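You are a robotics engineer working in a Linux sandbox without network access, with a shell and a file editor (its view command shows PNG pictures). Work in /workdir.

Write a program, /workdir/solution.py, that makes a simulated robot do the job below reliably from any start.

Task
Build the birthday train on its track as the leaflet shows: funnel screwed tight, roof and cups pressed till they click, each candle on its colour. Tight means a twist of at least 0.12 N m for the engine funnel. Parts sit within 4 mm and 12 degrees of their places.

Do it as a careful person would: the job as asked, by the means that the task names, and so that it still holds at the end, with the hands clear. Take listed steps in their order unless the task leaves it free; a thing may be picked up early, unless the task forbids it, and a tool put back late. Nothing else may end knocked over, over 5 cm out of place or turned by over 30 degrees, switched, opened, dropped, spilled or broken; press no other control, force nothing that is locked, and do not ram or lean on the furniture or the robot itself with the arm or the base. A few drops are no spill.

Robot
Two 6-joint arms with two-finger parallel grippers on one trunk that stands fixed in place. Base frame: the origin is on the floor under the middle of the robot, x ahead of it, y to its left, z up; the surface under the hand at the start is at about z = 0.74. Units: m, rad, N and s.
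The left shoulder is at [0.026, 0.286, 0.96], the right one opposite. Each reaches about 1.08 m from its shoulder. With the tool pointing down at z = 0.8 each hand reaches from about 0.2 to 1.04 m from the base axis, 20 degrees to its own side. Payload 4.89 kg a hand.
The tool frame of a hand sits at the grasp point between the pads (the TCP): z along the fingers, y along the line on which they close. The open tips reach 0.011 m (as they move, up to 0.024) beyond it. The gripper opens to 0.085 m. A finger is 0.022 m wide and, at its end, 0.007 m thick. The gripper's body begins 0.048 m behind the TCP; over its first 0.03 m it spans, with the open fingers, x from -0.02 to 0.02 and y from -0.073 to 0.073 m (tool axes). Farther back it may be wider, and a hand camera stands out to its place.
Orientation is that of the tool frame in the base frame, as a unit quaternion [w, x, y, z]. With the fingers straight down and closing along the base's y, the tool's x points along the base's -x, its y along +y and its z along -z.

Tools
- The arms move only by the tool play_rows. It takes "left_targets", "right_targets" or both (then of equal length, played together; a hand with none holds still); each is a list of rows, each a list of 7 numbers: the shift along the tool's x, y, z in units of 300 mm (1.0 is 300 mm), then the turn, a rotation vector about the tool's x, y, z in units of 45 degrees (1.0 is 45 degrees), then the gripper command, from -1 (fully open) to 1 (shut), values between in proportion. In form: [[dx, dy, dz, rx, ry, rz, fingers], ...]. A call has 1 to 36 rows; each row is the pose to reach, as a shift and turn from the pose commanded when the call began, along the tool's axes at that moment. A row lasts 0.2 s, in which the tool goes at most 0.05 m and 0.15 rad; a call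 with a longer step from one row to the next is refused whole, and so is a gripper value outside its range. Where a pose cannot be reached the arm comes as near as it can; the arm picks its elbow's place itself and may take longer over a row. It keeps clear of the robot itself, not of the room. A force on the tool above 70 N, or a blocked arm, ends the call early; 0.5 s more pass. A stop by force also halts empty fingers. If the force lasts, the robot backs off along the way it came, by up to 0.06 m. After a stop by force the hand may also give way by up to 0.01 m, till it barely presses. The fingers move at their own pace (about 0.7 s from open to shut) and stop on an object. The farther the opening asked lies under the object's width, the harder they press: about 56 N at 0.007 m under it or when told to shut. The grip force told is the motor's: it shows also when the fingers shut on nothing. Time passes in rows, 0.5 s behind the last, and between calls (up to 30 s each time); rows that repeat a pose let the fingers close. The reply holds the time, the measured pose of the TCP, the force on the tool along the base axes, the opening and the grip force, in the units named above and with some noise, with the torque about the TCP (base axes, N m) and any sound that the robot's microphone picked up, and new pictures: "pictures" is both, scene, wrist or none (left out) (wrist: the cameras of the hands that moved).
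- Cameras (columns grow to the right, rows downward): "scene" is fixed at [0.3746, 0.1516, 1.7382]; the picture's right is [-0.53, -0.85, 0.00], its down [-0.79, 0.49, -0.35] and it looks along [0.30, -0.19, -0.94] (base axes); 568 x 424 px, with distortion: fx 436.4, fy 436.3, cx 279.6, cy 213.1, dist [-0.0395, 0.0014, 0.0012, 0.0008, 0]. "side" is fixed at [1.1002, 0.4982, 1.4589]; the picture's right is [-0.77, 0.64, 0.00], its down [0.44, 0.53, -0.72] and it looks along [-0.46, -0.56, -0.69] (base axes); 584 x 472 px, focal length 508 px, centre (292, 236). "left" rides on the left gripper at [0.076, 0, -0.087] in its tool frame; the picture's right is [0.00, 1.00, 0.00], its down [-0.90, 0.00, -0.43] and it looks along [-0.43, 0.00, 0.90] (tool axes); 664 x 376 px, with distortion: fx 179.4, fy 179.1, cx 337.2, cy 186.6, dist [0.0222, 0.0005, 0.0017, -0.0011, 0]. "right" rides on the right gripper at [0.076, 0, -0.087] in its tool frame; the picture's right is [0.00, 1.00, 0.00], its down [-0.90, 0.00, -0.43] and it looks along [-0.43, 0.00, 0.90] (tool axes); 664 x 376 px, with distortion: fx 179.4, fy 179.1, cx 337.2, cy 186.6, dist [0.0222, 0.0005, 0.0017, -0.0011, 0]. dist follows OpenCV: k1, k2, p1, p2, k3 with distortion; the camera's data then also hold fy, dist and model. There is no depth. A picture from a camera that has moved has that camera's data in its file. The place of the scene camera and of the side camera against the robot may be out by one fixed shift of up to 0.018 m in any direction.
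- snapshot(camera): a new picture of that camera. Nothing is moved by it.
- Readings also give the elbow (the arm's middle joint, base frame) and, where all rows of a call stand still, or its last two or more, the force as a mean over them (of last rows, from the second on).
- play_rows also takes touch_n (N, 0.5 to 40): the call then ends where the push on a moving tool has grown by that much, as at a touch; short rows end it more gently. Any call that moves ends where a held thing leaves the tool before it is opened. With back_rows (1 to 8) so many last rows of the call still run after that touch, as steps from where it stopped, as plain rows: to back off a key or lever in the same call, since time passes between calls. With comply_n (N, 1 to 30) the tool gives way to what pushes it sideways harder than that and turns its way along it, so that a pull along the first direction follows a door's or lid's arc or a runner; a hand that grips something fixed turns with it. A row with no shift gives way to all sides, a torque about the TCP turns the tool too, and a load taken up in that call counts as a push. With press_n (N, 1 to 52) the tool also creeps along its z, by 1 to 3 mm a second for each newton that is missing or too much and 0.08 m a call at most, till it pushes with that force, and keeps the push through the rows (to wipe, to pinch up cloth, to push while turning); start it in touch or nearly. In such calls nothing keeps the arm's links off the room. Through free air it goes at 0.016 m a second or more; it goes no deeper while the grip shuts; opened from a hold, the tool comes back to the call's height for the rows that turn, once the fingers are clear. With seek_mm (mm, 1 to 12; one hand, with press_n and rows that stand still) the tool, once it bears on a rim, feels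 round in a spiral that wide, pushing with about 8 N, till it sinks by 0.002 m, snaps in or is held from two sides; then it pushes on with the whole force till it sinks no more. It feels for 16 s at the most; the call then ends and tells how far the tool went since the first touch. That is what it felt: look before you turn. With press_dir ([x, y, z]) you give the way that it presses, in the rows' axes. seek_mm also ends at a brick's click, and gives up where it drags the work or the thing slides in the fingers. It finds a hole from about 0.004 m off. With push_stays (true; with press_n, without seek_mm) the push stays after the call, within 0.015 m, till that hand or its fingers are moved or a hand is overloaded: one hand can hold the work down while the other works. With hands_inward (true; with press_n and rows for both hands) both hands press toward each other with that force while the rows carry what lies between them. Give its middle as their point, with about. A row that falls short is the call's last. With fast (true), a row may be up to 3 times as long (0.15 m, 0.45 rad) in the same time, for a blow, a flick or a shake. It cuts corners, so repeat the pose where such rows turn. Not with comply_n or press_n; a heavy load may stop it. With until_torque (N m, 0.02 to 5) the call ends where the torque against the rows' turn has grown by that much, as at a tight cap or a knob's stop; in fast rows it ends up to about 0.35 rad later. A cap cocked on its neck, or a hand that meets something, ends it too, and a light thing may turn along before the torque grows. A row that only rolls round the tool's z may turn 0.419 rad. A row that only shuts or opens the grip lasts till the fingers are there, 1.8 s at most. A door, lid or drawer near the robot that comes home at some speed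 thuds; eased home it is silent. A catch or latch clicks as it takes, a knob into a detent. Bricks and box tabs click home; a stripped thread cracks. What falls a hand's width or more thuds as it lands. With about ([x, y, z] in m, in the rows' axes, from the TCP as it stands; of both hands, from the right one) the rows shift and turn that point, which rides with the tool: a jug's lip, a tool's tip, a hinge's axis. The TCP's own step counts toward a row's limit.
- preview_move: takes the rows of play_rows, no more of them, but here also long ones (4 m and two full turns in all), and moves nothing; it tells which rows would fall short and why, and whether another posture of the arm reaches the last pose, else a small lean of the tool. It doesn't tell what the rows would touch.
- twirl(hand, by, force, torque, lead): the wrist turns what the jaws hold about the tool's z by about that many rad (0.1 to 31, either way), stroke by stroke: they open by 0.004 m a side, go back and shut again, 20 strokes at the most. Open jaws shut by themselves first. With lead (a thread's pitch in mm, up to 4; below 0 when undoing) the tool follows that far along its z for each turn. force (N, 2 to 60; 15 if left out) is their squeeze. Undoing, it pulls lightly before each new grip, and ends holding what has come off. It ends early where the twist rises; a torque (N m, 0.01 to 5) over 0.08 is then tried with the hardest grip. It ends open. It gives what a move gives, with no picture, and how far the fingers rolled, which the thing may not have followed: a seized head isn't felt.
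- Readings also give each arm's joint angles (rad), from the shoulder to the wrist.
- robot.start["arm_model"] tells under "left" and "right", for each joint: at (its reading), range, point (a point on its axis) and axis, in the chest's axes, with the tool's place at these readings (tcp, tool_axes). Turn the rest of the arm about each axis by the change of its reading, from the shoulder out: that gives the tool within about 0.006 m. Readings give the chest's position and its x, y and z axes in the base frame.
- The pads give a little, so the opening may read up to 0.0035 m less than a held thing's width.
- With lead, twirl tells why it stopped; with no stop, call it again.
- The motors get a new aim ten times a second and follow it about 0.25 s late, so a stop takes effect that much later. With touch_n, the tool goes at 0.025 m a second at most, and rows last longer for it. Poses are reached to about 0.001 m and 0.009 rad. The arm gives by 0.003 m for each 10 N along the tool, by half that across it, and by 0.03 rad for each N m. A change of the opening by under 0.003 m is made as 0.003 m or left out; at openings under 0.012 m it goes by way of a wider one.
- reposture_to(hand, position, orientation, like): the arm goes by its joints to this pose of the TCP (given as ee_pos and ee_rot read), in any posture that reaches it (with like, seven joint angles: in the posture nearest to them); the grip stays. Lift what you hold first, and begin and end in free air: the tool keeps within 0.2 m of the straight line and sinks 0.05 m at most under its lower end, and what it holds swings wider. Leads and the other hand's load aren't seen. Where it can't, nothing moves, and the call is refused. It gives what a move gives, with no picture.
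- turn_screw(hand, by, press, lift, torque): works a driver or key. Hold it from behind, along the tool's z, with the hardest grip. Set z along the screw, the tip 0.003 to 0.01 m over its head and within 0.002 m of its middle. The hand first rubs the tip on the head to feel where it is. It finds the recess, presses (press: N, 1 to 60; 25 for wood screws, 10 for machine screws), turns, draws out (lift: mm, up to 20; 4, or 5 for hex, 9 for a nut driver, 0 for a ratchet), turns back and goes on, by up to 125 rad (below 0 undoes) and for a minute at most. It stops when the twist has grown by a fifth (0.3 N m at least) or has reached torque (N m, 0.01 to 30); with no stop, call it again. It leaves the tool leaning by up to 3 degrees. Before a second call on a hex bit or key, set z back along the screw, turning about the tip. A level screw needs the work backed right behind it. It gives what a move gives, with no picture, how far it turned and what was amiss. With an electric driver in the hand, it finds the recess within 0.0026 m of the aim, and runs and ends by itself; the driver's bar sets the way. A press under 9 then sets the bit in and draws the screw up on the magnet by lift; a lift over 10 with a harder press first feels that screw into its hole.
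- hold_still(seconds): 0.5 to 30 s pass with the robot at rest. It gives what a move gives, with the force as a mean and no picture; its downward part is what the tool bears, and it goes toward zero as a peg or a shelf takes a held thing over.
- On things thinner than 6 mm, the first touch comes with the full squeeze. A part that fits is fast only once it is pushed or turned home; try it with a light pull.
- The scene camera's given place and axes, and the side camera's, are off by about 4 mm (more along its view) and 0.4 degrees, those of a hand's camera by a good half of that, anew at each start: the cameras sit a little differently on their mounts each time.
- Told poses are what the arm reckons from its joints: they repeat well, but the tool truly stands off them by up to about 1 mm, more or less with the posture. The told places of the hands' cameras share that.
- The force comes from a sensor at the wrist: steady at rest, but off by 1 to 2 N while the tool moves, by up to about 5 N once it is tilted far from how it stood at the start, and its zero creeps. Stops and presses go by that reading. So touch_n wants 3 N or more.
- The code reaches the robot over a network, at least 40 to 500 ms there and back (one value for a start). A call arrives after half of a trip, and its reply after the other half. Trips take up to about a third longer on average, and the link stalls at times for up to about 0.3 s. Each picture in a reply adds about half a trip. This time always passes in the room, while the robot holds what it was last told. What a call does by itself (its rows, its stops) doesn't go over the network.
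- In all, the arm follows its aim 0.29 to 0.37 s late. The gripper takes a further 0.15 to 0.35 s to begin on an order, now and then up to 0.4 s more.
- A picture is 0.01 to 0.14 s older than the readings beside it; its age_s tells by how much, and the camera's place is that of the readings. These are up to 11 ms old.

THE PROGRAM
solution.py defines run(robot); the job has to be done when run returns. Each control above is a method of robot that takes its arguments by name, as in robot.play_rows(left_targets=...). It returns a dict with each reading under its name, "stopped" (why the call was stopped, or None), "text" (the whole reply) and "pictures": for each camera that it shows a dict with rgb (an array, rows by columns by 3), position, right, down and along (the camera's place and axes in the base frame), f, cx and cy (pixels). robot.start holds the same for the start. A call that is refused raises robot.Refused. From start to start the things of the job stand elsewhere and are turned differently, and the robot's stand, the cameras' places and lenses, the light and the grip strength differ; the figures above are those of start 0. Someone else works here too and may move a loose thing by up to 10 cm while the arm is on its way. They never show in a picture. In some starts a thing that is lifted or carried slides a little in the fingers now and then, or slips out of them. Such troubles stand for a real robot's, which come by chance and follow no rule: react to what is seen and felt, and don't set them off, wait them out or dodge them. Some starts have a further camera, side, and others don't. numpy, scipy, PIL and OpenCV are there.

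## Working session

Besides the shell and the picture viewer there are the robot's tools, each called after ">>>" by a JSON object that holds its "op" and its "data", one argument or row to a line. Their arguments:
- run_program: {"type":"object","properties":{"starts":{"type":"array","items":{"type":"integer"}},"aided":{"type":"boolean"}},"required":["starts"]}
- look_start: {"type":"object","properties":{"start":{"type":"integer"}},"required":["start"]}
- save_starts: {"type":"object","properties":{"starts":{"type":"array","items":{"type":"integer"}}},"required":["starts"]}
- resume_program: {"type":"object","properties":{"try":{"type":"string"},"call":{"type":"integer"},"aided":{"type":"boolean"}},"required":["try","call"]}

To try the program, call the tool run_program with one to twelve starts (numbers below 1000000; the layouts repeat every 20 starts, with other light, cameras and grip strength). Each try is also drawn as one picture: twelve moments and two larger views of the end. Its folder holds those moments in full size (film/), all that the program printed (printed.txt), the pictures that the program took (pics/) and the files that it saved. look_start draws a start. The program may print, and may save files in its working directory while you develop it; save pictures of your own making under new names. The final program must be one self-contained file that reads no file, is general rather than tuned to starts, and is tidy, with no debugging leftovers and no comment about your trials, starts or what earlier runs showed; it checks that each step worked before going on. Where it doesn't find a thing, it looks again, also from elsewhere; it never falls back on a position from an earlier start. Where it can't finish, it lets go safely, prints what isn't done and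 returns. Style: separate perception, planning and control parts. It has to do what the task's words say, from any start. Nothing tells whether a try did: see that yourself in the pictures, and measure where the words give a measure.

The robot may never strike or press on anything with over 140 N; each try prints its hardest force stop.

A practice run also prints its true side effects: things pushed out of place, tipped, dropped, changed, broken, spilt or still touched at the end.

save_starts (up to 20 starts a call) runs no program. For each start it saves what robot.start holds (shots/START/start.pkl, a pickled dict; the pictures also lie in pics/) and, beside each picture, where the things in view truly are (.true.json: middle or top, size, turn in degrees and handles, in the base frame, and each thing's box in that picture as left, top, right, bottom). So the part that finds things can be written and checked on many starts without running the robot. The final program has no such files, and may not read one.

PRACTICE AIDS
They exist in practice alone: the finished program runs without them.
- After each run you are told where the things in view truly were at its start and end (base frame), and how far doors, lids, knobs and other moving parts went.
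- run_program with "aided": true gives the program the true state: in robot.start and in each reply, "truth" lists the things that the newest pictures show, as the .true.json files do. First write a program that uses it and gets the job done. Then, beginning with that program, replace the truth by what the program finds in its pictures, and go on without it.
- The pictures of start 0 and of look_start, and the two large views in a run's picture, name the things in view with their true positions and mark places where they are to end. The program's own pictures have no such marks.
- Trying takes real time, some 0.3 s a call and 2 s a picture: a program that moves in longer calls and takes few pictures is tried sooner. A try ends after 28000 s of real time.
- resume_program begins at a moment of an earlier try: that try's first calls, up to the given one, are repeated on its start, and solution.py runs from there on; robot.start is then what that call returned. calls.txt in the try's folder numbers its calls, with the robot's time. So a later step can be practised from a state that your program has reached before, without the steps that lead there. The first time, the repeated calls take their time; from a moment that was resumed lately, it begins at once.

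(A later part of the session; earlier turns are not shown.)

```bash
cd /workdir && cat src/b1_gripper.py src/b_shapes.py
```

```text
def tip_of(gap):
    """How far the fingertips reach beyond the TCP at an opening."""
    return np.sqrt(0.0575 ** 2 - (gap / 2 - 0.0057) ** 2) - 0.033


def finger_pieces(gap_mm, grow):
    g, tip = gap_mm / 2, tip_of(gap_mm * MM) / MM
    pieces = [box(-20 - grow, 20 + grow, -74, 74, -100, -48 + grow, "black")]
    for s in (-1, 1):
        inner = s * (g - grow / 3)
        pieces += [
            box(-11 - grow, 11 + grow, inner, s * (g + 7 + grow), tip - 38, tip + grow, "black"),
            box(-8 - grow, 8 + grow, s * (g + 5), s * (g + 14 + grow), tip - 38, tip - 5 + grow, "black"),
            prism([(inner, tip - 37 + grow), (s * (g + 31 + grow), tip - 42 + grow),
                   (s * (72 + grow), -60), (s * min(g - grow, 5), -60)], -19 - grow, 19 + grow, "black", "x")]
    return pieces


@functools.lru_cache(None)
def finger_shapes(gap_mm, grow=3):
    """What the fingers hide from the hand's own camera, in the tool frame."""
    return Solid(finger_pieces(gap_mm, grow))


@functools.lru_cache(None)
def hand_shape(gap_mm):
    """The whole hand with its camera and wrist, in the tool frame."""
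    return Solid(finger_pieces(gap_mm, 0) + [
        lathe([(42, -215), (42, -98)], "black", sides=8), lathe([(60, -300), (60, -200)], "black", sides=8),
        box(-57, -20, -17, 17, -122, -84, "black"), box(20, 97, -28, 28, -120, -80, "black")])


# Every part has its origin at the bottom, with x toward the rear of the train.

def running_gear(half_length, axles, colour):
    """Wheels, the eye in front and the pin behind."""
    end = half_length + 12
    tongue = np.vstack([arc((-end, 0), 7.4, 90, 270, 9), [(-half_length, -7.4), (-half_length, 7.4)]])
    pieces = [prism(tongue, 15.3, 20.7, "wood", smooth=True),
              lathe([(3.9, 15.3), (3.9, 20.7)], HOLE, (-end, 0), sides=16),
              box(half_length, end + 6.9, -6.8, 6.8, 8, 13.5, "wood"),
              lathe([(3, 13.5), (3, 25.4), (1.7, 26.9)], "wood", (end, 0), sides=12)]
    for x, s in itertools.product(axles, (-1, 1)):
        rim = [(9.7, s * 18.9), (10.4, s * 19.7), (10.4, s * 22.7), (9.7, s * 23.5)]
        pieces += [lathe(rim, colour, (x, 10.5), "y", 16),
                   lathe([(3, s * 17), (3, s * 24.5)], "wood", (x, 10.5), "y", 8)]
    return pieces


def wagon_pieces(colour):
    return [box(-28, 28, -17, 17, 8, 28, colour),
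            lathe([(9.2, 17), (9.2, 28)], HOLE)] + running_gear(28, (-16, 16), "white")


def chassis_pieces():
    return [box(-49.7, 49.7, -16.7, 16.7, 8.8, 21.7, "black"),
            square_post([(5.1, 21.7), (5.1, 49.6), (3.6, 51.6)], "wood", -22),
            lathe([(3, 51.6), (3, 61.4)], "steel", (-22, 0), sides=12),
            square_post([(5.1, 21.7), (5.1, 59.3), (3.6, 61.3)], "wood", 32),
            lathe([(3, 61.3), (3, 67), (2.2, 68)], "wood", (32, 0), sides=12),
            ] + running_gear(50, (-34, 0, 34), "red")


def boiler_pieces():
    barrel = np.vstack([arc((0, 15.15), 16.45, -67, 67, 9), arc((0, 15.15), 16.45, 113, 247, 9)])
    return [prism(barrel, -27.7, 34.7, "red", "x", True),
            square_post([(5.3, 0), (5.3, 30.3)], HOLE),
            lathe([(5.45, 30.3), (5.45, 34.8), (2.45, 37.8)], "brass", (24, 0), sides=16),
            lathe([(7.8, -29.8), (7.8, -27.7)], "brass", (0, 15.15), "x", 16)]


def cab_pieces():
    window = rounded_rectangle(-8.1, 8.1, 18.4, 34.8, 2.5)
    return [prism(rounded_rectangle(-16.9, 16.9, -16.9, 16.9, 1.5), 0, 40.1, "blue", smooth=True),
            square_post([(5.35, 0), (5.35, 40.1)], HOLE),
            ] + [prism(window, s * 16, s * 17, "cream", axis, True) for axis in "xy" for s in (-1, 1)]


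def roof_pieces():
    return [prism(rounded_rectangle(-21, 21, -21, 21, 1.5), 0, 8, "red", smooth=True),
            square_post([(20.5, 8), (13.5, 15)], "red")]


def funnel_pieces():
    return [lathe([(8.85, 0), (8.85, 12.4)], "black"),
            lathe([(8.85, 12.4), (12.7, 21.5), (12.7, 29.25)], "black")]


def cup_pieces():
    return [lathe([(7.75, 0), (8.75, 1), (8.75, 10.8)], "brass"),
            lathe([(13.5, 10.8), (13.5, 18.65)], "brass"),
            lathe([(6.7, 3), (6.7, 18.65)], HOLE)]


def candle_pieces(colour):
    return [lathe([(5.1, 0), (5.9, 0.8), (5.9, 63.6), (1.5, 70)], colour, sides=16)]


def sun_pieces():
    middle = (0, 66.3)
    tips, dips = arc(middle, 25.6, 90, 450, 11), arc(middle, 18.8, 72, 432, 11)
    outlines = [rectangle(-9.85, 9.85, 0, 60)] + [[middle, dips[k], tips[k], dips[k + 1]] for k in range(10)]
    return [prism(outline, -3.8, 3.8, "orange", "y") for outline in outlines]


def number_pieces():
    outlines = [rectangle(-9.65, 9.65, 0, 30), rectangle(-0.9, 9.65, 30, 92), rectangle(-28.85, 18.6, 44.55, 54),
                [(-28.85, 54), (-18.1, 54), (-0.9, 79.8), (-0.9, 92), (-4, 92)]]
    return [prism(outline, -3.7, 3.7, "green", "y") for outline in outlines]


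TRACK_SLOTS = [(112, 54.9, 11), (300.5, 54.9, 11)]
CANDLE_HOLES = [(x, 0, 5) for x in (-63, -21, 21, 63)]
FIGURE_HOLES = [(x, 0, 5) for x in (-35, 35)]


def track_pieces():
    """The origin is under the buffer's pin."""
    strips = [(-37.45, -24.6, "wood"), (-24.6, -17.1, "groove"), (-17.1, 17.1, "wood"),
              (17.1, 24.6, "groove"), (24.6, 69.8, "wood")]
    return [box(-14, 462, y0, y1, 0, 13.95, material) for y0, y1, material in strips] + [
        box(-14, 462, 39.8, 69.8, 13.95, 25, "maple"),
        box(-11.6, 6.5, -9.75, 9.75, 13.95, 25, "red"),
        lathe([(3, 25), (3, 36.6), (1.7, 38.1)], "wood", sides=12),
    ] + [box(x - 10.3, x + 10.3, y - 4.3, y + 4.3, z, 25, HOLE) for x, y, z in TRACK_SLOTS]


def candle_rack_pieces():
    return [prism(rounded_rectangle(-84.6, 84.6, -21.9, 21.9, 3), 0, 23, "wood", smooth=True)] + [
        lathe([(6.85, z), (6.85, 23)], HOLE, (x, y), sides=16) for x, y, z in CANDLE_HOLES]


def figure_rack_pieces():
    return [prism(rounded_rectangle(-64.8, 64.8, -17.9, 17.9, 3), 0, 23.2, "wood", smooth=True)] + [
        box(x - 11, x + 11, -4.5, 4.5, z, 23.2, HOLE) for x, _, z in FIGURE_HOLES]


LEAFLET_LEAN = turn([-30.4 * DEG, 0, 0])
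LEAFLET_WAGONS = [(321, 41), (347, 41), (373, 41), (399, 41)]
LEAFLET_FIGURES = [(143, 68), (199, 62)]


def on_leaflet(outline, behind=0.0):
    return ring(outline, behind, "y") @ LEAFLET_LEAN.T


def print_pieces():
    """The two large pictures of the finished train, by which the leaflet is found."""
    outlines = rectangle(263.3, 418.5, 28.9, 64.6), [(99, 42), (243, 22), (251, 45), (108, 64)]
    return [Piece([on_leaflet(outline, -0.2), on_leaflet(outline)], "print") for outline in outlines]


def leaflet_pieces():
    """The sheet and the room that its stand takes behind it."""
    sheet = rectangle(-4, 438, 0, 313)
    return [Piece([on_leaflet(sheet), on_leaflet(sheet, 15)], "paper"),
            prism([(3, 0), (190, 0), (110, 182)], 0, 434, "paper", "x")]


@dataclass(frozen=True)
class Grip:
    """The pads close along `axis` on a point of a part; their tips pass it by `depth` (mm)."""
    point: tuple
    axis: str
    width: float
    depth: float
    penalty: float = 0.0


class Kind:
    """What all things of one sort share; `turns` is the order of their symmetry about z."""

    def __init__(self, pieces, colour, turns=1, grips=(), falls=(), coupling=0):
        self.coupling = coupling * MM
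        self.solid, self.colour, self.turns, self.grips = Solid(pieces), colour, turns, grips
        coloured = np.vstack([piece.rings.reshape(-1, 3) for piece in pieces if piece.material == colour])
        self.heart = (coloured.min(0) + coloured.max(0)) / 2
        self.symmetries = [pose(rotation=turn_z(2 * np.pi * k / turns)) for k in range(turns)]
        self.rests = [np.eye(4)] + [self.solid.resting_on(down) for down in falls]


ROUND = 24
THIN = 10 * MM
SIDES, ENDS, TOP = [(0, 1, 0), (0, -1, 0)], [(1, 0, 0), (-1, 0, 0)], [(0, 0, 1)]
WAGON_COLOURS = ("pink", "teal", "yellow", "purple")

TRACK = Kind(track_pieces(), "wood")
LEAFLET = Kind(leaflet_pieces(), "paper")
LEAFLET_PRINTS = Solid(print_pieces())
CANDLE_RACK = Kind(candle_rack_pieces(), "wood", 2)
FIGURE_RACK = Kind(figure_rack_pieces(), "wood", 2)
CHASSIS_GRIPS = [Grip((0, 0, 15), "y", 47, 5)] + [
    Grip(post, axis, 10.2, 8, 2) for post in ((-22, 0, 38), (32, 0, 46)) for axis in "xy"]
BOILER_GRIPS = [Grip((3, 0, 15), "y", 33, 7), Grip((2.7, 0, 15), "x", 64, 7, 1.5)] + [
    Grip((x, 0, 15), "y", 33, 7, 2) for x in (-17, 24)]
WAGON_GRIPS = [Grip((0, 0, 15), "y", 47, 5), Grip((0, 0, 25), "y", 34, 2, 2)] + [
    Grip((0, y, z), "x", 56, 2, 3) for y in (-15, 15) for z in (11, 25)]
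CAB_GRIPS = [Grip((0, 0, 28), "y", 34, 9), Grip((0, 0, 15), "y", 34, 6, 1.5)]
ROOF_GRIPS = [Grip((0, 0, 5), "y", 42, 2.5), Grip((0, 0, 5), "y", 42, 0.8, 1)]
FUNNEL_GRIPS = [Grip((0, 0, 25), "y", 25.6, 6), Grip((0, 0, 6), "y", 17.7, 4, 2)]
CUP_GRIPS = [Grip((0, 0, 15), "y", 27, 2), Grip((0, 0, 5), "y", 17.5, 3, 2)]
CANDLE_GRIPS = [Grip((0, 0, 52), "y", 12, 8)]
SUN_GRIPS = [Grip((0, 0, 70), "y", 8, 8), Grip((0, 0, 66), "x", 48.7, 11, 1.5), Grip((0, 2, 32), "x", 19.7, 2, 4)]
NUMBER_GRIPS = [Grip((2, 0, 74), "y", 8, 8), Grip((-5.1, 0, 49), "x", 47.5, 7, 2.5)] + [
    Grip((0, y, 22), "x", 19.3, 2, 4) for y in (-2, 2)]

CHASSIS = Kind(chassis_pieces(), "black", 1, CHASSIS_GRIPS, SIDES, 62)
BOILER = Kind(boiler_pieces(), "red", 1, BOILER_GRIPS, SIDES + ENDS + TOP)
CAB = Kind(cab_pieces(), "blue", 4, CAB_GRIPS, ENDS[:1] + TOP)
ROOF = Kind(roof_pieces(), "red", 4, ROOF_GRIPS, ENDS[:1] + TOP)
FUNNEL = Kind(funnel_pieces(), "black", ROUND, FUNNEL_GRIPS, ENDS[:1] + TOP)
CUP = Kind(cup_pieces(), "brass", ROUND, CUP_GRIPS, [(1, 0, 0), (1, 0, 0.4)] + TOP)
SUN = Kind(sun_pieces(), "orange", 2, SUN_GRIPS, SIDES[:1])
NUMBER = Kind(number_pieces(), "green", 1, NUMBER_GRIPS, SIDES)
WAGONS = {colour: Kind(wagon_pieces(colour), colour, 1, WAGON_GRIPS, SIDES + TOP, 40) for colour in WAGON_COLOURS}
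CANDLES = {colour: Kind(candle_pieces(colour), colour, ROUND, CANDLE_GRIPS, ENDS[:1]) for colour in WAGON_COLOURS}
```

```bash
cd /workdir && cat src/c_vision.py src/d_fitting.py
```

```text
# =============================================================================
# Perception: pictures, colours and model fitting
# =============================================================================

# Hue (degrees) with its tolerance, then the ranges of saturation and of brightness;
# colours are taken relative to the grey table top.
COLOURS = {
    "red": (356, 10, 0.50, 1.00, 0.25, 1.70),
    "pink": (328, 12, 0.28, 0.70, 0.55, 1.90),
    "purple": (268, 14, 0.35, 0.85, 0.35, 1.60),
    "blue": (212, 10, 0.45, 1.00, 0.25, 1.50),
    "teal": (177, 10, 0.45, 1.00, 0.25, 1.40),
    "green": (132, 14, 0.33, 1.00, 0.25, 1.30),
    "yellow": (46, 5, 0.65, 1.00, 0.50, 1.90),
    "brass": (41, 11, 0.55, 1.00, 0.25, 1.80),
    "orange": (25, 5, 0.72, 1.00, 0.45, 1.90),
    "wood": (34, 6, 0.36, 0.72, 0.35, 1.70),
    "groove": (34, 7, 0.36, 0.80, 0.15, 1.30),
    "maple": (40, 7, 0.25, 0.62, 0.40, 1.70),
    "paper": (0, 180, 0.00, 0.18, 0.65, 2.20),
    "print": (0, 180, 0.33, 1.00, 0.10, 1.60),
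    "cream": (50, 25, 0.08, 0.35, 0.60, 1.90),
    "white": (0, 180, 0.00, 0.22, 0.70, 2.20),
    "steel": (0, 180, 0.00, 0.30, 0.40, 1.70),
    "black": (0, 180, 0.00, 0.30, 0.00, 0.50),
    "table": (0, 180, 0.00, 0.14, 0.55, 1.30),
    HOLE: (0, 180, 0.00, 1.00, 0.00, 0.50),
}
PALE = ("paper", "cream", "white", "steel", HOLE)
IN_SHADOW = np.array([1, 1, 1, 1.1, 0.35, 1])
TABLE_AREA = (0.25, -0.70), (1.20, 0.60)
EDGE_NOISE = 1.0


def to_hsv(rgb):
    hsv = cv2.cvtColor(np.ascontiguousarray(rgb, np.float32).reshape(-1, 1, 3), cv2.COLOR_RGB2HSV)
    return hsv.reshape(rgb.shape)


def likeness(hsv, limits):
    """How well colours fit rows of COLOURS, from 0 to 1."""
    hue, tolerance, s0, s1, v0, v1 = np.moveaxis(np.asarray(limits, np.float32), -1, 0)
    h, s, v = np.moveaxis(hsv, -1, 0)
    chroma = s * v
    miss = (np.maximum(np.abs(wrap(h - hue, 360)) - tolerance, 0) / (3 + 1 / (chroma + 0.05))) ** 2
    miss += (np.maximum(np.maximum(s0 - s, s - s1), 0) / (0.05 + 0.02 / (v + 0.05))) ** 2
    miss += (np.maximum(np.maximum(v0 - v, v - v1), 0) / 0.07) ** 2
    return np.exp(-miss / 2)


def limits_of(materials):
    names, index = np.unique(materials, return_inverse=True)
    return np.array([COLOURS[name or "table"] for name in names], np.float32)[index]


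class View:
    """A picture with its camera; `blockers` are (solid, pose) pairs that ride in front of it."""

    def __init__(self, picture, camera, blockers=()):
        self.camera, self.blockers = camera, list(blockers)
        self.focal = np.array([picture["f"], picture.get("fy", picture["f"])], float)
        self.middle = np.array([picture["cx"], picture["cy"]], float)
        self.dist = np.array(picture.get("dist", np.zeros(5)), float)
        rgb = np.asarray(picture["rgb"], np.float32)
        self.size = np.array(rgb.shape[1::-1])
        self.rgb = rgb / self.table_colour(rgb)
        self.maps = {}

    def table_colour(self, rgb):
        """The commonest light grey among the pixels that look at the table top."""
        pixels = np.mgrid[0:self.size[0]:6, 0:self.size[1]:6].reshape(2, -1).T
        colours = cv2.blur(rgb, (5, 5))[pixels[:, 1], pixels[:, 0]]
        rays = self.rays(pixels)
        spots = self.on_level(pixels, TABLE_Z)
        grey = (np.ptp(colours, axis=1) < 0.25 * colours.max(1)) & (colours.max(1) > 60)
        on_table = grey & (rays[:, 2] < -0.6) & (np.abs(spots[:, :2] - (0.7, 0)) < 0.5).all(1)
        return np.median(colours[on_table if on_table.sum() > 50 else grey | ~grey.any()], axis=0)

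    def project(self, points):
        local = apply(inverse(self.camera), points)
        xy = np.clip(local[..., :2] / np.maximum(local[..., 2:], 1e-4), -3, 3)
        x, y = xy[..., 0], xy[..., 1]
        k1, k2, p1, p2, k3 = self.dist
        r2 = x * x + y * y
        radial = 1 + r2 * (k1 + r2 * (k2 + r2 * k3))
        bent = np.stack([x * radial + 2 * p1 * x * y + p2 * (r2 + 2 * x * x),
                         y * radial + p1 * (r2 + 2 * y * y) + 2 * p2 * x * y], -1)
        return bent * self.focal + self.middle

    def rays(self, pixels):
        flat = (np.asarray(pixels, float).reshape(-1, 1, 2) - self.middle) / self.focal
        xy = cv2.undistortPoints(flat, np.eye(3), self.dist).reshape(-1, 2)
        return unit(np.column_stack([xy, np.ones(len(xy))])) @ self.camera[:3, :3].T

    def on_level(self, pixels, z):
        rays = self.rays(pixels)
        return self.camera[:3, 3] + rays * ((z - self.camera[2, 3]) / np.minimum(rays[:, 2:], -1e-3))

    def contains(self, pixels, margin=3):
        return ((pixels > margin) & (pixels < self.size - 1 - margin)).all(-1)

    def sample(self, image, pixels):
        grid = pixels.reshape(len(pixels), -1, 2).astype(np.float32)
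        values = cv2.remap(image, grid, None, cv2.INTER_LINEAR, borderMode=cv2.BORDER_REPLICATE)
        return values.reshape(pixels.shape[:-1] + image.shape[2:])

    def colour_map(self, material):
        if "hsv" not in self.maps:
            self.maps["hsv"] = to_hsv(cv2.GaussianBlur(self.rgb, (0, 0), 0.7))
        if material not in self.maps:
            self.maps[material] = likeness(self.maps["hsv"], COLOURS[material]).astype(np.float32)
        return self.maps[material]

    def cast(self, solid, T, rays):
        return solid.cast(apply(inverse(T), self.camera[:3, 3]), rays @ T[:3, :3])

    def first_hit(self, things, rays):
        """Distance and material of the nearest of several (solid, pose) pairs along each ray."""
        depth, material = np.full(len(rays), np.inf), np.full(len(rays), "", "U8")
        for solid, T in things:
            d, m, _ = self.cast(solid, T, rays)
            material = np.where(d < depth, m, material)
            depth = np.minimum(depth, d)
        return depth, material


@dataclass
class Edges:
    """Points on the edges of a solid that a view should show, with the materials on both sides."""
    points: np.ndarray
    across: np.ndarray
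    sides: np.ndarray


def visible_edges(view, solid, T, others=(), focus=None, most=300, clear=1.8):
    eye = apply(inverse(T), view.camera[:3, 3])
    facing = [((eye - solid.starts) * n).sum(1) > 0 for n in (solid.left, solid.right)]
    index = np.flatnonzero((facing[0] != facing[1]) | (solid.sharp & (facing[0] | solid.edge_of_hole)))
    a, b = solid.starts[index], solid.ends[index]
    length = np.linalg.norm(view.project(apply(T, a)) - view.project(apply(T, b)), axis=1)
    length = np.minimum(length, 60 + np.minimum(length, 600) / 4)
    marks = np.arange(0.5, length.sum(), max(1.5, length.sum() / (3 * most)))
    ends = np.cumsum(length)
    k = np.searchsorted(ends, marks)
    share = 1 - (ends[k] - marks) / length[k]
    points = a[k] + share[:, None] * (b - a)[k]
    pixels = view.project(apply(T, points))
    along = unit(view.project(apply(T, points + 0.1 * MM * unit(b - a)[k])) - pixels)
    across = along[:, ::-1] * (1, -1)
    wanted = focus is None or np.linalg.norm(apply(T, points) - focus, axis=1) < 0.11
    keep = np.flatnonzero(view.contains(pixels, 6) & wanted & ((apply(T, points) - view.camera[:3, 3]) @ view.camera[:3, 2] > 0.05))
    if not len(keep):
        return Edges(points[keep], across[keep], np.zeros((0, 2), "U8"))
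    steps = np.array([-clear, -0.3, 0.3, clear])
    rays = view.rays(pixels[keep, None] + steps[:, None] * across[keep, None])
    depth, material, normal = view.cast(solid, T, rays)
    other_depth, other_material = view.first_hit(list(others) + view.blockers, rays)
    distance = np.linalg.norm(points[keep] - eye, axis=1)[:, None]
    hidden = (other_depth.reshape(-1, 4) < distance - 1.5 * MM).any(1)
    behind = other_depth < depth - 1.5 * MM
    material = np.where(behind, other_material, material).reshape(-1, 4)
    normal = np.where(behind[:, None], 0, normal).reshape(-1, 4, 3)
    in_front = (depth.reshape(-1, 4)[:, 1:3] > 0.99 * distance).any(1)
    agree = (normal[:, :-1] * normal[:, 1:]).sum(2)
    crease = (agree[:, 1] < 0.85) & (agree[:, [0, 2]] > 0.9).all(1) & (material[:, 1] != HOLE)
    clean = (material[:, 0] == material[:, 1]) & (material[:, 2] == material[:, 3])
    good = in_front & ~hidden & clean & ((material[:, 1] != material[:, 2]) | crease)
    keep = keep[good]
    return Edges(points[keep], across[keep], material[good, 1:3])


def find_edges(view, edges, T, span):
    """Where the picture shows each edge point, searched across it, and the weight of that find."""
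    pixels = view.project(apply(T, edges.points))
    steps = np.arange(-span - 2, span + 2.01, 0.5)
    line = pixels[:, None] + steps[:, None] * edges.across[:, None]
    along = edges.across[:, None, ::-1] * (0.8, -0.8)
    profile = sum(view.sample(view.rgb, line + k * along) for k in (-1, 0, 1)) / 3
    profile = cv2.GaussianBlur(profile, (5, 1), 1.0)
    contrast = np.linalg.norm(profile[:, 5:-3] - profile[:, 3:-5], axis=2)
    hsv = to_hsv(profile)
    beside = hsv[:, :-8], hsv[:, 8:]
    limits = [limits_of(edges.sides[:, k])[:, None] * IN_SHADOW for k in (0, 1)]
    score = contrast * np.exp(-(steps[4:-4] / span) ** 2)
    for k in (0, 1):
        fits = likeness(beside[k], limits[k])
        unknown = (edges.sides[:, k] == "")[:, None]
        score *= 0.02 + np.where(unknown, np.maximum(fits, 1 - likeness(beside[k], limits[1 - k])), fits)
        shaded = np.isin(edges.sides[:, k], (HOLE, "groove"))[:, None]
        score *= ~shaded | (beside[k][..., 2] < beside[1 - k][..., 2])
    peak = (contrast[:, 1:-1] >= contrast[:, :-2]) & (contrast[:, 1:-1] > contrast[:, 2:])
    score = score[:, 1:-1] * peak
    best = score.argmax(1)
    rows = np.arange(len(best))
    before, top, after = (contrast[rows, best + k] for k in range(3))
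    offset = steps[5:-5][best] + 0.25 * np.clip((after - before) / (2 * top - before - after + 1e-9), -1, 1)
    strength = score[rows, best] * np.exp((offset / span) ** 2)
    weight = strength ** 2 / (strength ** 2 + 0.1 ** 2)
    weight *= np.where(edges.sides[:, 0] == edges.sides[:, 1], 0.4, 1.0)
    return pixels + offset[:, None] * edges.across, weight


def edge_equations(view, edges, T, about, span):
    """How far the found edges lie off the model's, with the rates for the thing and for the camera."""
    found, weight = find_edges(view, edges, T, span)
    points = apply(T, edges.points)
    pixels = view.project(points[:, None] + np.vstack([np.zeros(3), 0.01 * MM * np.eye(3)]))
    miss = ((found - pixels[:, 0]) * edges.across).sum(1)
    rate = ((pixels[:, 1:] - pixels[:, :1]) * edges.across[:, None]).sum(2) / (0.01 * MM)
    by_thing = np.hstack([rate, np.cross(points - about, rate)])
    by_camera = -np.hstack([rate, np.cross(points - view.camera[:3, 3], rate)]) @ np.kron(np.eye(2), view.camera[:3, :3])
    return miss, weight / (1 + (4 * miss / span) ** 2) ** 2, by_thing, by_camera


@dataclass
class Body:
    """Solids that move as one, each with its pose in the body, and how well the pose is known."""
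    members: list
    pose: np.ndarray
    spread: np.ndarray
    axes: np.ndarray = field(default_factory=lambda: np.eye(3))
    focus: np.ndarray = None
    confirmed: np.ndarray = None
    expected: np.ndarray = None

    @property
    def match(self):
        """The share of its outline that the views confirm."""
        return self.confirmed.sum() / (self.expected.sum() + 5)

    @property
    def is_refuted(self):
        """Whether any view speaks against it; what a view hardly shows is not refuted."""
        return (self.confirmed < 0.33 * (self.expected - 25)).any()

    def placed(self):
        return [(solid, self.pose @ T) for solid, T in self.members]


def spread(shift_mm, height_mm, tilt_deg, yaw_deg):
    return np.array([shift_mm * MM] * 2 + [height_mm * MM] + [tilt_deg * DEG] * 2 + [yaw_deg * DEG])


def fit_bodies(views, bodies, others, spans=(6, 4, 3, 2.5), camera_spread=None):
    """Move the bodies until their edges meet those in the views; may also find the camera's error."""
    priors = [np.kron(np.eye(2), b.axes) @ np.diag(b.spread ** -2.0) @ np.kron(np.eye(2), b.axes.T) for b in bodies]
    priors.append(np.diag((np.full(6, 1e-9) if camera_spread is None else camera_spread) ** -2.0))
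    prior, state = block_diag(*priors), np.zeros(6 * len(priors))
    first_poses, first_cameras = [b.pose for b in bodies], [v.camera for v in views]
    pivots = [apply(b.pose, b.members[0][0].centre) if b.focus is None else b.focus for b in bodies]
    for span in spans:
        sightings = list(body_edges(views, bodies, others))
        for _ in range(2):
            normal, slope = prior.copy(), -prior @ state
            hits = np.zeros((len(bodies), len(views), 2))
            for b, v, T, edges in sightings:
                miss, weight, by_thing, by_camera = edge_equations(views[v], edges, bodies[b].pose @ T, pivots[b], span)
                index = np.r_[6 * b:6 * b + 6, -6:0]
                rates = np.hstack([by_thing, by_camera])
                normal[np.ix_(index, index)] += rates.T @ (rates * weight[:, None]) / EDGE_NOISE ** 2
                slope[index] += rates.T @ (weight * miss) / EDGE_NOISE ** 2
                outline = edges.sides[:, 0] != edges.sides[:, 1]
                tolerance = np.maximum(0.9, 0.6 * MM * np.linalg.norm(by_thing[:, :3], axis=1))
                hits[b, v] += (outline & (weight > 0.03) & (np.abs(miss) < tolerance)).sum(), outline.sum()
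            state = state + np.linalg.solve(normal, slope)
            for b, body in enumerate(bodies):
                body.pose = nudged(first_poses[b], state[6 * b:6 * b + 6], pivots[b])
                body.confirmed, body.expected = hits[b].T
            error = pose(state[-6:-3], turn(state[-3:]))
            for view, camera in zip(views, first_cameras):
                view.camera = camera @ error
    return error


def best_fit(views, guesses, others):
    """Fit several guesses at one body, each by itself; returns the one that matches best."""
    for body in guesses:
        fit_bodies(views, [body], others)
    return max(guesses, key=lambda body: body.match)


def body_edges(views, bodies, others):
    placed = [member for body in bodies for member in body.placed()]
    count = itertools.count()
    for b, body in enumerate(bodies):
        for solid, T in body.members:
            k = next(count)
            for v, view in enumerate(views):
                edges = visible_edges(view, solid, body.pose @ T, placed[:k] + placed[k + 1:] + list(others), body.focus)
                if len(edges.points) > 3:
                    yield b, v, T, edges


class Pattern:
    """Points that views show of a solid, and points just round it, to be scored at nearby poses.

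    With `alone`, points count only where no other thing could account for the colour.
    """

    def __init__(self, views, solid, T, others=(), cells=26, alone=False):
        self.pose, self.centre = T, apply(T, solid.centre)
        self.groups, self.visible, self.area = [], 0.0, 0.0
        for view in views:
            self.add(view, solid, list(others) + view.blockers, cells, alone)
        self.visible /= len(views)

    def add(self, view, solid, others, cells, alone):
        corners = view.project(apply(self.pose, solid.vertices))
        low, high = corners.min(0), corners.max(0)
        if (high < 0).any() or (low > view.size).any() or (high - low > 2 * view.size.max()).any():
            return
        step = max(np.sqrt(np.prod(high - low)) / cells, 0.9)
        rim = max(2, round(2.5 / step))
        grid = np.stack(np.meshgrid(*(np.arange(a - rim * step, b + (rim + 1) * step, step) for a, b in zip(low, high))), -1)
        pixels = grid.reshape(-1, 2)
        rays = view.rays(pixels)
        depth, material, _ = view.cast(solid, self.pose, rays)
        inside = np.isfinite(depth)
        if not inside.any():
            return
        other_depth, other_material = view.first_hit(others, rays)
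        shown = inside & view.contains(pixels) & (np.isinf(other_depth) if alone else other_depth > depth - 2 * MM)
        self.visible += shown.sum() / inside.sum()
        self.area += shown.sum() * step ** 2
        gap, nearest = distance_transform_edt(~inside.reshape(grid.shape[:2]), return_indices=True)
        nearest, gap = np.ravel_multi_index(nearest, grid.shape[:2]).ravel(), gap.ravel()
        plain = np.isinf(other_depth) if alone else (other_material != material[nearest]) & (other_depth > depth[nearest])
        around = (gap > 1.2 / step) & (gap <= rim) & plain & view.contains(pixels) & shown[nearest]
        points = view.camera[:3, 3] + rays * depth[nearest, None]
        for name in np.unique(material[shown]):
            self.groups.append((view, name, points[shown & (material == name)],
                                points[around & (material[nearest] == name) & (name not in PALE)]))

    def scores(self, moves):
        """The score, up to 1, after each of some (shift, turn) moves."""
        total, weights, spill, around = np.zeros(len(moves)), 1e-9, np.zeros(len(moves)), 5
        turns = Rotation.from_rotvec(moves[:, 3:]).as_matrix()
        for view, name, inner, outer in self.groups:
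            points = (np.vstack([inner, outer]) - self.centre) @ turns.transpose(0, 2, 1) + self.centre + moves[:, None, :3]
            fits = view.sample(view.colour_map(name), view.project(points))
            weight = len(inner) ** 0.5 * (0.4 if name in PALE else 1)
            total, weights = total + weight * fits[:, :len(inner)].mean(1), weights + weight
            spill, around = spill + fits[:, len(inner):].sum(1), around + len(outer)
        return total / weights - 0.7 * spill / around

    def score(self):
        return self.scores(np.zeros((1, 6)))[0]

    def climb(self, steps, rounds):
        """The best (score, pose) found by trying sums of the given steps, ever finer."""
        signs = np.array(list(itertools.product((0, -1, 1), repeat=len(steps))))
        trials = signs[np.count_nonzero(signs, 1) <= (3 if len(steps) == 3 else 2)] @ steps
        move, best = np.zeros(6), 0.0
        for _ in range(rounds):
            scores = self.scores(move + trials)
            k = scores.argmax()
            move, best = move + trials[k], scores[k]
            if k == 0:
                trials = trials / 2
        return best, nudged(self.pose, move, self.centre)


def sliding_steps(shift, angle):
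    return np.array([[shift, 0, 0, 0, 0, 0], [0, shift, 0, 0, 0, 0], [0, 0, 0, 0, 0, angle]])


def best_match(solid, guesses, others):
    """The best (score, pose) of a solid on the table, from rough (view, pose) guesses."""
    steps = sliding_steps(min(solid.radius / 4, 0.02), 8 * DEG)
    found = [(0.0, T, view) for view, T in guesses]
    for keep, rounds, scale, cells in ((len(found), 3, 1, 18), (10, 8, 0.6, 26), (4, 8, 0.25, 34)):
        free = ((Pattern([view], solid, T, others, cells, alone=True), view) for _, T, view in found
                if rounds == 3 or not touches(solid, raised(T, 1 * MM), others, -5 * MM))
        found = [(*p.climb(scale * steps, rounds), view) for p, view in itertools.islice(free, keep) if p.visible > 0.5]
        found.sort(key=lambda match: -match[0])
    return found[0][:2] if found else (0.0, None)


def blobs(view, kind, others):
    """Spots on the table where an unexplained patch of a kind's colour is about as large as it."""
    mask = (view.colour_map(kind.colour) > 0.45).astype(np.uint8)
    mask = cv2.morphologyEx(mask, cv2.MORPH_CLOSE, np.ones((3, 3), np.uint8))
    rows, columns = np.nonzero(mask[::2, ::2])
    if not len(rows):
        return []
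    pixels = 2 * np.column_stack([columns, rows])
    level = TABLE_Z + (kind.solid.high - kind.solid.low).min() / 2
    free = on_table(view.on_level(pixels, level))
    if free.any():
        free[free] = np.isinf(view.first_hit(list(others) + view.blockers, view.rays(pixels[free]))[0])
    mask = np.zeros_like(mask[::2, ::2])
    mask[rows[free], columns[free]] = 1
    _, _, stats, centres = cv2.connectedComponentsWithStats(mask)
    spots = []
    for area, centre in zip(4 * stats[1:, cv2.CC_STAT_AREA], 2 * centres[1:]):
        spot = view.on_level(centre[None], level)[0]
        sight = spot - view.camera[:3, 3]
        scale = view.focal[0] / (sight @ view.camera[:3, 2])
        if 0.08 < area / (np.median(kind.solid.high - kind.solid.low) * 2 * kind.solid.radius * scale ** 2) < 3:
            spots.append(spot)
    return spots


def on_table(points):
    return ((points[..., :2] > TABLE_AREA[0]) & (points[..., :2] < TABLE_AREA[1])).all(-1)


def poses_at(kind, rest, spot):
    """A kind in one of its resting poses with its middle over a spot, at all headings."""
    turns = kind.turns if abs(rest[2, 2]) > 0.99 else 1
    for yaw in np.arange(0, 360 / turns, 22.5) * DEG:
        T = pose((0, 0, TABLE_Z), turn_z(yaw)) @ rest
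        yield shifted(T, (spot - apply(T, kind.solid.centre)) * (1, 1, 0))


def stray_colour(view, colour, others):
    """At half size: a colour where no known solid accounts for it, where the view can tell, and its depths."""
    shown = view.colour_map(colour)[::2, ::2]
    pixels = 2 * np.indices(shown.shape)[::-1].reshape(2, -1).T
    depth, material = (a.reshape(shown.shape) for a in view.first_hit(others + view.blockers, view.rays(pixels)))
    explained = np.zeros_like(shown)
    for name in set(np.unique(material)) - {""}:
        near = cv2.dilate((material == name).astype(np.float32), np.ones((5, 5)))
        anything = name in (colour, "paper") or (colour == "black" and name in (HOLE, "groove"))
        explained = np.maximum(explained, near * (1 if anything else view.colour_map(name)[::2, ::2]))
    return np.dstack([shown * (1 - explained), 1 - shown * explained, np.minimum(depth, 9)]).astype(np.float32)


def stray_spots(views, kind, others, middle, reach, cell):
    """Points within reach of a middle where views agree on stray colour of a kind, the clearest first."""
    axes = [np.arange(c - reach, c + reach, cell) for c in middle[:2]] + [TABLE_Z + np.arange(cell / 2, 0.09, cell)]
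    points = np.stack(np.meshgrid(*axes, indexing="ij"), -1)
    votes, voters = np.zeros((2, *points.shape[:3]))
    for view in views:
        pixels = view.project(points)
        stray, sure, depth = np.moveaxis(view.sample(stray_colour(view, kind.colour, others), pixels / 2), -1, 0)
        sight = points - view.camera[:3, 3]
        in_sight = view.contains(pixels) & (depth > np.linalg.norm(sight, axis=-1) - cell) & (sight[..., 2] < 0)
        votes, voters = votes + in_sight * stray, voters + in_sight * sure
    filled = (votes / (voters + 0.5)) ** 3 * on_table(points) * np.exp((TABLE_Z - points[..., 2]) / 0.08)
    density, spots = gaussian_filter(filled, 6 * MM / cell), []
    while density.max() > 0.02 and len(spots) < 4:
        near = np.linalg.norm(points - points.reshape(-1, 3)[density.argmax()], axis=-1) < 1.3 * kind.solid.radius + cell
        spots.append(np.average(points[near], 0, filled[near]))
        log("spot", spots[-1], density.max())
        density[near] = 0
    return spots


def attitudes(kind):
    """Rotations that cover all the ways in which a kind can lie."""
    count = 120 if kind.turns == ROUND else 36
    height, around = np.linspace(1, -1, count), np.arange(count) * np.pi * (3 - 5 ** 0.5)
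    axes = np.column_stack([np.sqrt(1 - height ** 2) * np.cos(around), np.sqrt(1 - height ** 2) * np.sin(around), height])
    return [turn_onto(UP, axis) @ turn_z(spin * DEG) for axis in axes for spin in np.arange(0, 360 / kind.turns, 30)]


def distinct(kind, matches):
    """The (score, pose) matches, best first, without those that are much like a better one."""
    kept = []
    for score, T in sorted(matches, key=lambda match: -match[0]):
        twins = (T @ np.array(kind.symmetries))[:, :3, :3]
        if all((twins * other[:3, :3]).sum((1, 2)).max() < 1 + 2 * np.cos(20 * DEG) for _, other in kept):
            kept.append((score, T))
    return kept


def likely_poses(kind, views, others, spot):
    """The best few poses, in any attitude, of a kind whose colour shows round a spot."""
    others = [(solid, T) for solid, T in others if solid.is_near(apply(inverse(T), spot[None]), kind.solid.radius + 0.06)]
    steps = np.diag(np.repeat([4 * MM, 9 * DEG], 3))
    found = [(0.0, pose(spot - R @ kind.heart, R)) for R in attitudes(kind)]
    for keep, rounds, scale, cells in ((len(found), 0, 1, 12), (80, 4, 1, 14), (24, 6, 0.7, 20), (10, 8, 0.4, 28)):
        above = (raised(T, max(TABLE_Z - lowest(kind.solid, T), 0)) for _, T in found[:keep])
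        patterns = [p for p in (Pattern(views, kind.solid, T, others, cells) for T in above) if p.visible > 0.3]
        found = distinct(kind, [p.climb(scale * steps, rounds) if rounds else (p.score(), p.pose) for p in patterns])
    return [T for _, T in found]
```

```bash
cd /workdir && cat src/e_world.py
```

```text
# =============================================================================
# Perception: the things on the table
# =============================================================================

FOUND, PRESENT = 0.58, 0.42
MATCHED, WELL_MATCHED, RECOGNISED = 0.42, 0.62, 0.9
ON_TABLE, IN_HOLE, ANYHOW = spread(5, 0.6, 0.4, 6), spread(3, 0.6, 0.3, 4), spread(6, 6, 12, 12)
ROUGHLY, IN_SEAT, ASKEW = spread(8, 0.6, 0.1, 6), spread(2, 1.5, 3, 5), spread(2, 1, 1.5, 3)
CAMERA_SPREAD = np.repeat([2.5 * MM, 0.3 * DEG], 3)
STEADY_GRIP = np.array([0.4 * MM, 0.3 * MM, 0.4 * MM, 0.4 * DEG, 0.5 * DEG, 0.4 * DEG])
SLIPPED_GRIP = np.array([0.4 * MM, 0.3 * MM, 3 * MM, 1 * DEG, 8 * DEG, 0.5 * DEG])


class Thing:
    """One thing; its pose is kept relative to its `base`, which is a thing, a hand or None."""

    def __init__(self, name, kind):
        self.name, self.kind, self.solid = name, kind, kind.solid
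        self.base = self.local = self.last_seen = None
        self.firm = False

    @property
    def pose(self):
        return self.local if self.base is None else self.base.pose @ self.local

    @property
    def known(self):
        return self.local is not None and (self.base is None or self.base.known)

    @property
    def middle(self):
        return apply(self.pose, self.solid.centre)

    @property
    def is_askew(self):
        return self.base is None and (self.pose[2, 2] < 0.98 or self.pose[2, 3] > TABLE_Z + 6 * MM)

    def put(self, T, base=None):
        self.base, self.local = base, T if base is None else inverse(base.pose) @ T

    def forget(self):
        if self.known:
            self.last_seen = self.middle
        self.base = self.local = None

    def body(self, T, uncertainty, *frame):
        return Body([(self.solid, np.eye(4))], T, uncertainty, *frame)


def standing_fit(thing, views, others):
    """Fit a thing that stands about where it is believed to; it may lean, or face the other way."""
    upright = IN_HOLE if thing.base else ON_TABLE
    steps = sliding_steps(2 * MM, 3 * DEG) if thing.base else sliding_steps(4 * MM, 6 * DEG)
    facings = [thing.pose] + [thing.pose @ pose(rotation=turn_z(np.pi))] * (thing.kind.turns == 1)
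    likely = [thing.pose] + [Pattern(views[-1:], thing.solid, T, others).climb(steps, 8)[1] for T in facings]
    around = [shifted(likely[1], (x, y, 0)) for x, y in arc((0, 0), 5 * MM, 0, 300, 6)]
    body = best_fit(views, [thing.body(T, upright) for T in likely], others)
    if body.match < WELL_MATCHED:
        body = best_fit(views, [thing.body(T, upright) for T in [body.pose] + around], others)
    if body.match < WELL_MATCHED:
        leaning = best_fit(views, [thing.body(T, ANYHOW) for T in [body.pose] + likely], others)
        body = leaning if leaning.match > body.match + 0.1 else body
    return body


class World:
    """All things of the kit, and where they are believed to be."""

    def __init__(self):
        self.track, self.leaflet = Thing("track", TRACK), Thing("leaflet", LEAFLET)
        self.chassis, self.boiler, self.cab = Thing("chassis", CHASSIS), Thing("boiler", BOILER), Thing("cab", CAB)
        self.roof, self.funnel = Thing("roof", ROOF), Thing("funnel", FUNNEL)
        self.wagons = {colour: Thing(f"{colour} wagon", kind) for colour, kind in WAGONS.items()}
        self.candles = {colour: Thing(f"{colour} candle", kind) for colour, kind in CANDLES.items()}
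        self.cups = [Thing(f"cup {k + 1}", CUP) for k in range(4)]
        self.figures = {"orange": Thing("sun", SUN), "green": Thing("number", NUMBER)}
        self.racks = {Thing("candle rack", CANDLE_RACK): (list(self.candles.values()), CANDLE_HOLES),
                      Thing("figure rack", FIGURE_RACK): (list(self.figures.values()), FIGURE_HOLES)}
        self.things = [self.track, self.leaflet, *self.racks, self.chassis, *self.wagons.values(), self.boiler,
                       self.cab, self.roof, *self.figures.values(), *self.candles.values(), *self.cups, self.funnel]

    def solids(self, *without):
        return [(t.solid, t.pose) for t in self.things if t.known and t not in without]

    def missing(self):
        return [t for t in self.things if not t.known]

    def firm_group(self, thing):
        """The lowest thing that this one is firmly joined to, and all that is firm on that."""
        while thing.firm:
            thing = thing.base
        group = [thing]
        for member in group:
            group += [t for t in self.things if t.firm and t.base is member]
        return group

    def find_missing(self, views):
        """Search the views for all unknown things, large ones first."""
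        for thing in self.things:
            if thing is self.leaflet:
                if self.track.known and not thing.known:
                    self.find_leaflet(views)
            elif thing.local is None:
                self.find_in_rack(thing, views) or self.find_on_table(thing, views)

    def find_on_table(self, thing, views):
        kind, others = thing.kind, self.solids(thing)
        guesses = [(view, T) for view in views for spot in blobs(view, kind, others) for T in poses_at(kind, np.eye(4), spot)]
        score, T = best_match(thing.solid, guesses, others)
        if score > (PRESENT if thing in self.racks else FOUND):
            thing.put(T)
        return thing.known

    def sightings(self, thing, views, middle, reach):
        """Spots where the views show a lost thing's colour, and no other thing that has moved there."""
        for view in views:
            self.refresh(view)
        return stray_spots(views, thing.kind, self.solids(thing), middle, reach, reach / 50)

    def find_anyhow(self, thing, views, spot):
        """Find a thing in any attitude, from close views all round a spot."""
        others = self.solids(thing)
        for centre in stray_spots(views, thing.kind, others, spot, 0.05, 3 * MM)[:1]:
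            poses = likely_poses(thing.kind, views, others, centre)
            upright = [pose(T[:3, 3] * (1, 1, 0) + TABLE_Z * UP, turn_onto(T[:3, 2], UP) @ T[:3, :3])
                       for T in poses if T[2, 2] > 0.9 and T[2, 3] < TABLE_Z + 6 * MM]
            bodies = [thing.body(T, ON_TABLE) for T in upright] + [thing.body(T, ANYHOW) for T in poses]
            merits = []
            for k, body in enumerate(bodies):
                fit_bodies(views, [body], others, (9, 6, 4, 3, 2.5))
                sunk = max(TABLE_Z - 2 * MM - lowest(thing.solid, body.pose), 0)
                merits.append(body.match + Pattern(views, thing.solid, body.pose, others).score()
                              + 0.1 * (k < len(upright)) - 50 * sunk)
            log("anyhow", thing, views, bodies, merits, spot, self)
            if max(merits, default=0) > RECOGNISED:
                thing.put(bodies[np.argmax(merits)].pose)
        return thing.known

    def find_in_rack(self, thing, views):
        for rack, (contents, holes) in self.racks.items():
            if thing in contents and rack.known:
                poses = [rack.pose @ pose(np.array(hole) * MM, turn_z(yaw)) for hole in holes for yaw in (0, np.pi)]
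                patterns = [Pattern([view], thing.solid, T, self.solids(thing)) for view in views for T in poses]
                climbs = [(p.climb(sliding_steps(3 * MM, 0)[:2], 4)[0], p.pose) for p in patterns if p.visible > 0.4]
                score, T = max(climbs, key=lambda pair: pair[0], default=(0.0, None))
                if score > FOUND:
                    thing.put(T, rack)
                    return True
        return False

    def find_leaflet(self, views):
        """The leaflet stands somewhere behind the track and faces it."""
        guesses = [self.track.pose @ pose((x * MM, y * MM, 0), turn_z(yaw * DEG))
                   for x in range(-160, 161, 40) for y in (80, 130, 180) for yaw in (-10, 0, 10)]
        view = max(views, key=lambda v: Pattern([v], LEAFLET_PRINTS, guesses[len(guesses) // 2]).area)
        score, T = best_match(LEAFLET_PRINTS, [(view, T) for T in guesses], self.solids())
        if score > FOUND:
            self.leaflet.put(T)

    def read_leaflet(self, view):
        """The wagons' and the figures' colours from front to rear, or None if they are not clear."""
        T = Pattern([view], LEAFLET_PRINTS, self.leaflet.pose).climb(sliding_steps(6 * MM, 2 * DEG), 12)[1]
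        body = Body([(LEAFLET_PRINTS, np.eye(4))], T, spread(8, 1, 0.3, 3))
        fit_bodies([view], [body], self.solids(self.leaflet), spans=(9, 6, 4))
        window = np.mgrid[-8:9:2, -4:5:2].reshape(2, -1).T
        orders = []
        for colours, spots in ((self.wagons, LEAFLET_WAGONS), (self.figures, LEAFLET_FIGURES)):
            pixels = view.project(apply(body.pose, np.array([on_leaflet(window + spot) for spot in spots]) * MM))
            share = {colour: view.sample(view.colour_map(colour), pixels).mean(1) for colour in colours}
            ranked = sorted((sum(share[c][k] for k, c in enumerate(order)), order)
                            for order in itertools.permutations(colours))
            if ranked[-1][0] - ranked[-2][0] < 0.15:
                return None
            orders.append(ranked[-1][1])
        self.leaflet.put(body.pose)
        return orders

    def refresh(self, view):
        """Forget the loose things that a view shows to be gone, and search it for them."""
        gone = []
        for thing in self.things:
            if thing.known and thing.base is None and thing is not self.leaflet:
                pattern = Pattern([view], thing.solid, thing.pose, self.solids(thing), 18)
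                if pattern.visible > 0.6 and pattern.area > 120:
                    if pattern.climb(sliding_steps(3 * MM, 4 * DEG), 3)[0] < PRESENT:
                        gone.append((thing, thing.pose))
        for thing, old_pose in gone:
            thing.forget()
            if not self.find_on_table(thing, [view]):
                thing.put(old_pose)

    def camera_error(self, thing, views):
        """The error of the camera that took views from all round a thing, or None if the thing is not seen."""
        body = thing.body(thing.pose, ROUGHLY)
        error = fit_bodies(views, [body], self.solids(thing), (12, 8, 5, 3, 2.5), CAMERA_SPREAD)
        if body.match < MATCHED:
            return None
        thing.put(body.pose)
        return error

    def measure(self, things, views, uncertainty, focus=None):
        """Fit things, each with what is firm on it, to the views; tells whether the first one matched."""
        groups = [self.firm_group(thing) for thing in things]
        bodies = [Body([(t.solid, inverse(g[0].pose) @ t.pose) for t in g], g[0].pose, uncertainty,
                       focus=focus if g[0] is self.track else None) for g in groups]
        fit_bodies(views, bodies, self.solids(*itertools.chain(*groups)))
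        if bodies[0].match < MATCHED:
            return False
        for group, body in zip(groups, bodies):
            if body.match > 0.33:
                group[0].put(body.pose, group[0].base)
        return True

    def measure_loose(self, thing, views):
        """Measure a thing that is only roughly known; tells whether it was seen."""
        if thing.base in self.racks:
            self.measure_loose(thing.base, views)
        others = self.solids(thing)
        if thing.is_askew:
            T = Pattern(views, thing.solid, thing.pose, others).climb(sliding_steps(2 * MM, 3 * DEG), 8)[1]
            body = best_fit(views, [thing.body(guess, ASKEW) for guess in (thing.pose, T)], others)
        else:
            body = standing_fit(thing, views, others)
        seen = body.match > MATCHED and not body.is_refuted
        if seen:
            thing.put(body.pose, thing.base)
        return seen

    def measure_held(self, part, view, grasp):
        """Measure how a part sits between the pads; it may have slid down, or swung about their middle.

        The picture of a thin part, which is seen edge on, does not tell that.
        """
        hand, others = part.base, self.solids(part)
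        view.blockers = view.blockers[:1]
        y, pivot = hand.pose[:3, 1], apply(hand.pose, grasp.pivot)
        z = unit(UP - y * y[2])
        axes, arm = np.column_stack([np.cross(y, z), y, z]), part.middle - pivot
        steps = np.array([[*(2 * MM * z), 0, 0, 0], [*np.cross(4 * DEG * y, arm), *(4 * DEG * y)]])
        steady = best_fit([view], [part.body(part.pose, STEADY_GRIP, axes, pivot)], others)
        guesses = [part.pose, Pattern([view], part.solid, part.pose, others).climb(steps, 12)[1]]
        if steady.match < WELL_MATCHED:
            guesses += [nudged(part.pose, np.r_[-slide * MM * z, swing * DEG * y], pivot)
                        for slide, swing in ((4, 0), (8, 0), (0, 8), (0, -8))]
        slipped = best_fit([view], [part.body(T, SLIPPED_GRIP, axes, pivot) for T in guesses], others)
        body = slipped if grasp.width > THIN and slipped.match > max(steady.match + 0.1, MATCHED) else steady
        log("inhand", hand, part, [steady, slipped], body, view, self)
        if not body.is_refuted:
            part.put(body.pose, hand)
        view.blockers.append((part.solid, part.pose))
        return not body.is_refuted

    def sits(self, part, views):
        """Whether the views show a part where it is believed to sit on its base, which is measured anew."""
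        if part.base:
            self.measure([part.base], views, IN_HOLE, part.middle)
        group = self.firm_group(part)
        body = Body([(t.solid, inverse(part.pose) @ t.pose) for t in group], part.pose, IN_SEAT)
        fit_bodies(views, [body], self.solids(*group), (9, 6, 4, 2.5))
        log("placed", part, body, views, self)
        distance = np.linalg.norm(apply(body.pose, part.solid.centre) - part.middle)
        angle = np.linalg.norm(rotvec_of(inverse(part.pose) @ body.pose) * (1, 1, part.kind.turns != ROUND))
        return not body.is_refuted and distance < 3.5 * MM and angle < 8 * DEG
```

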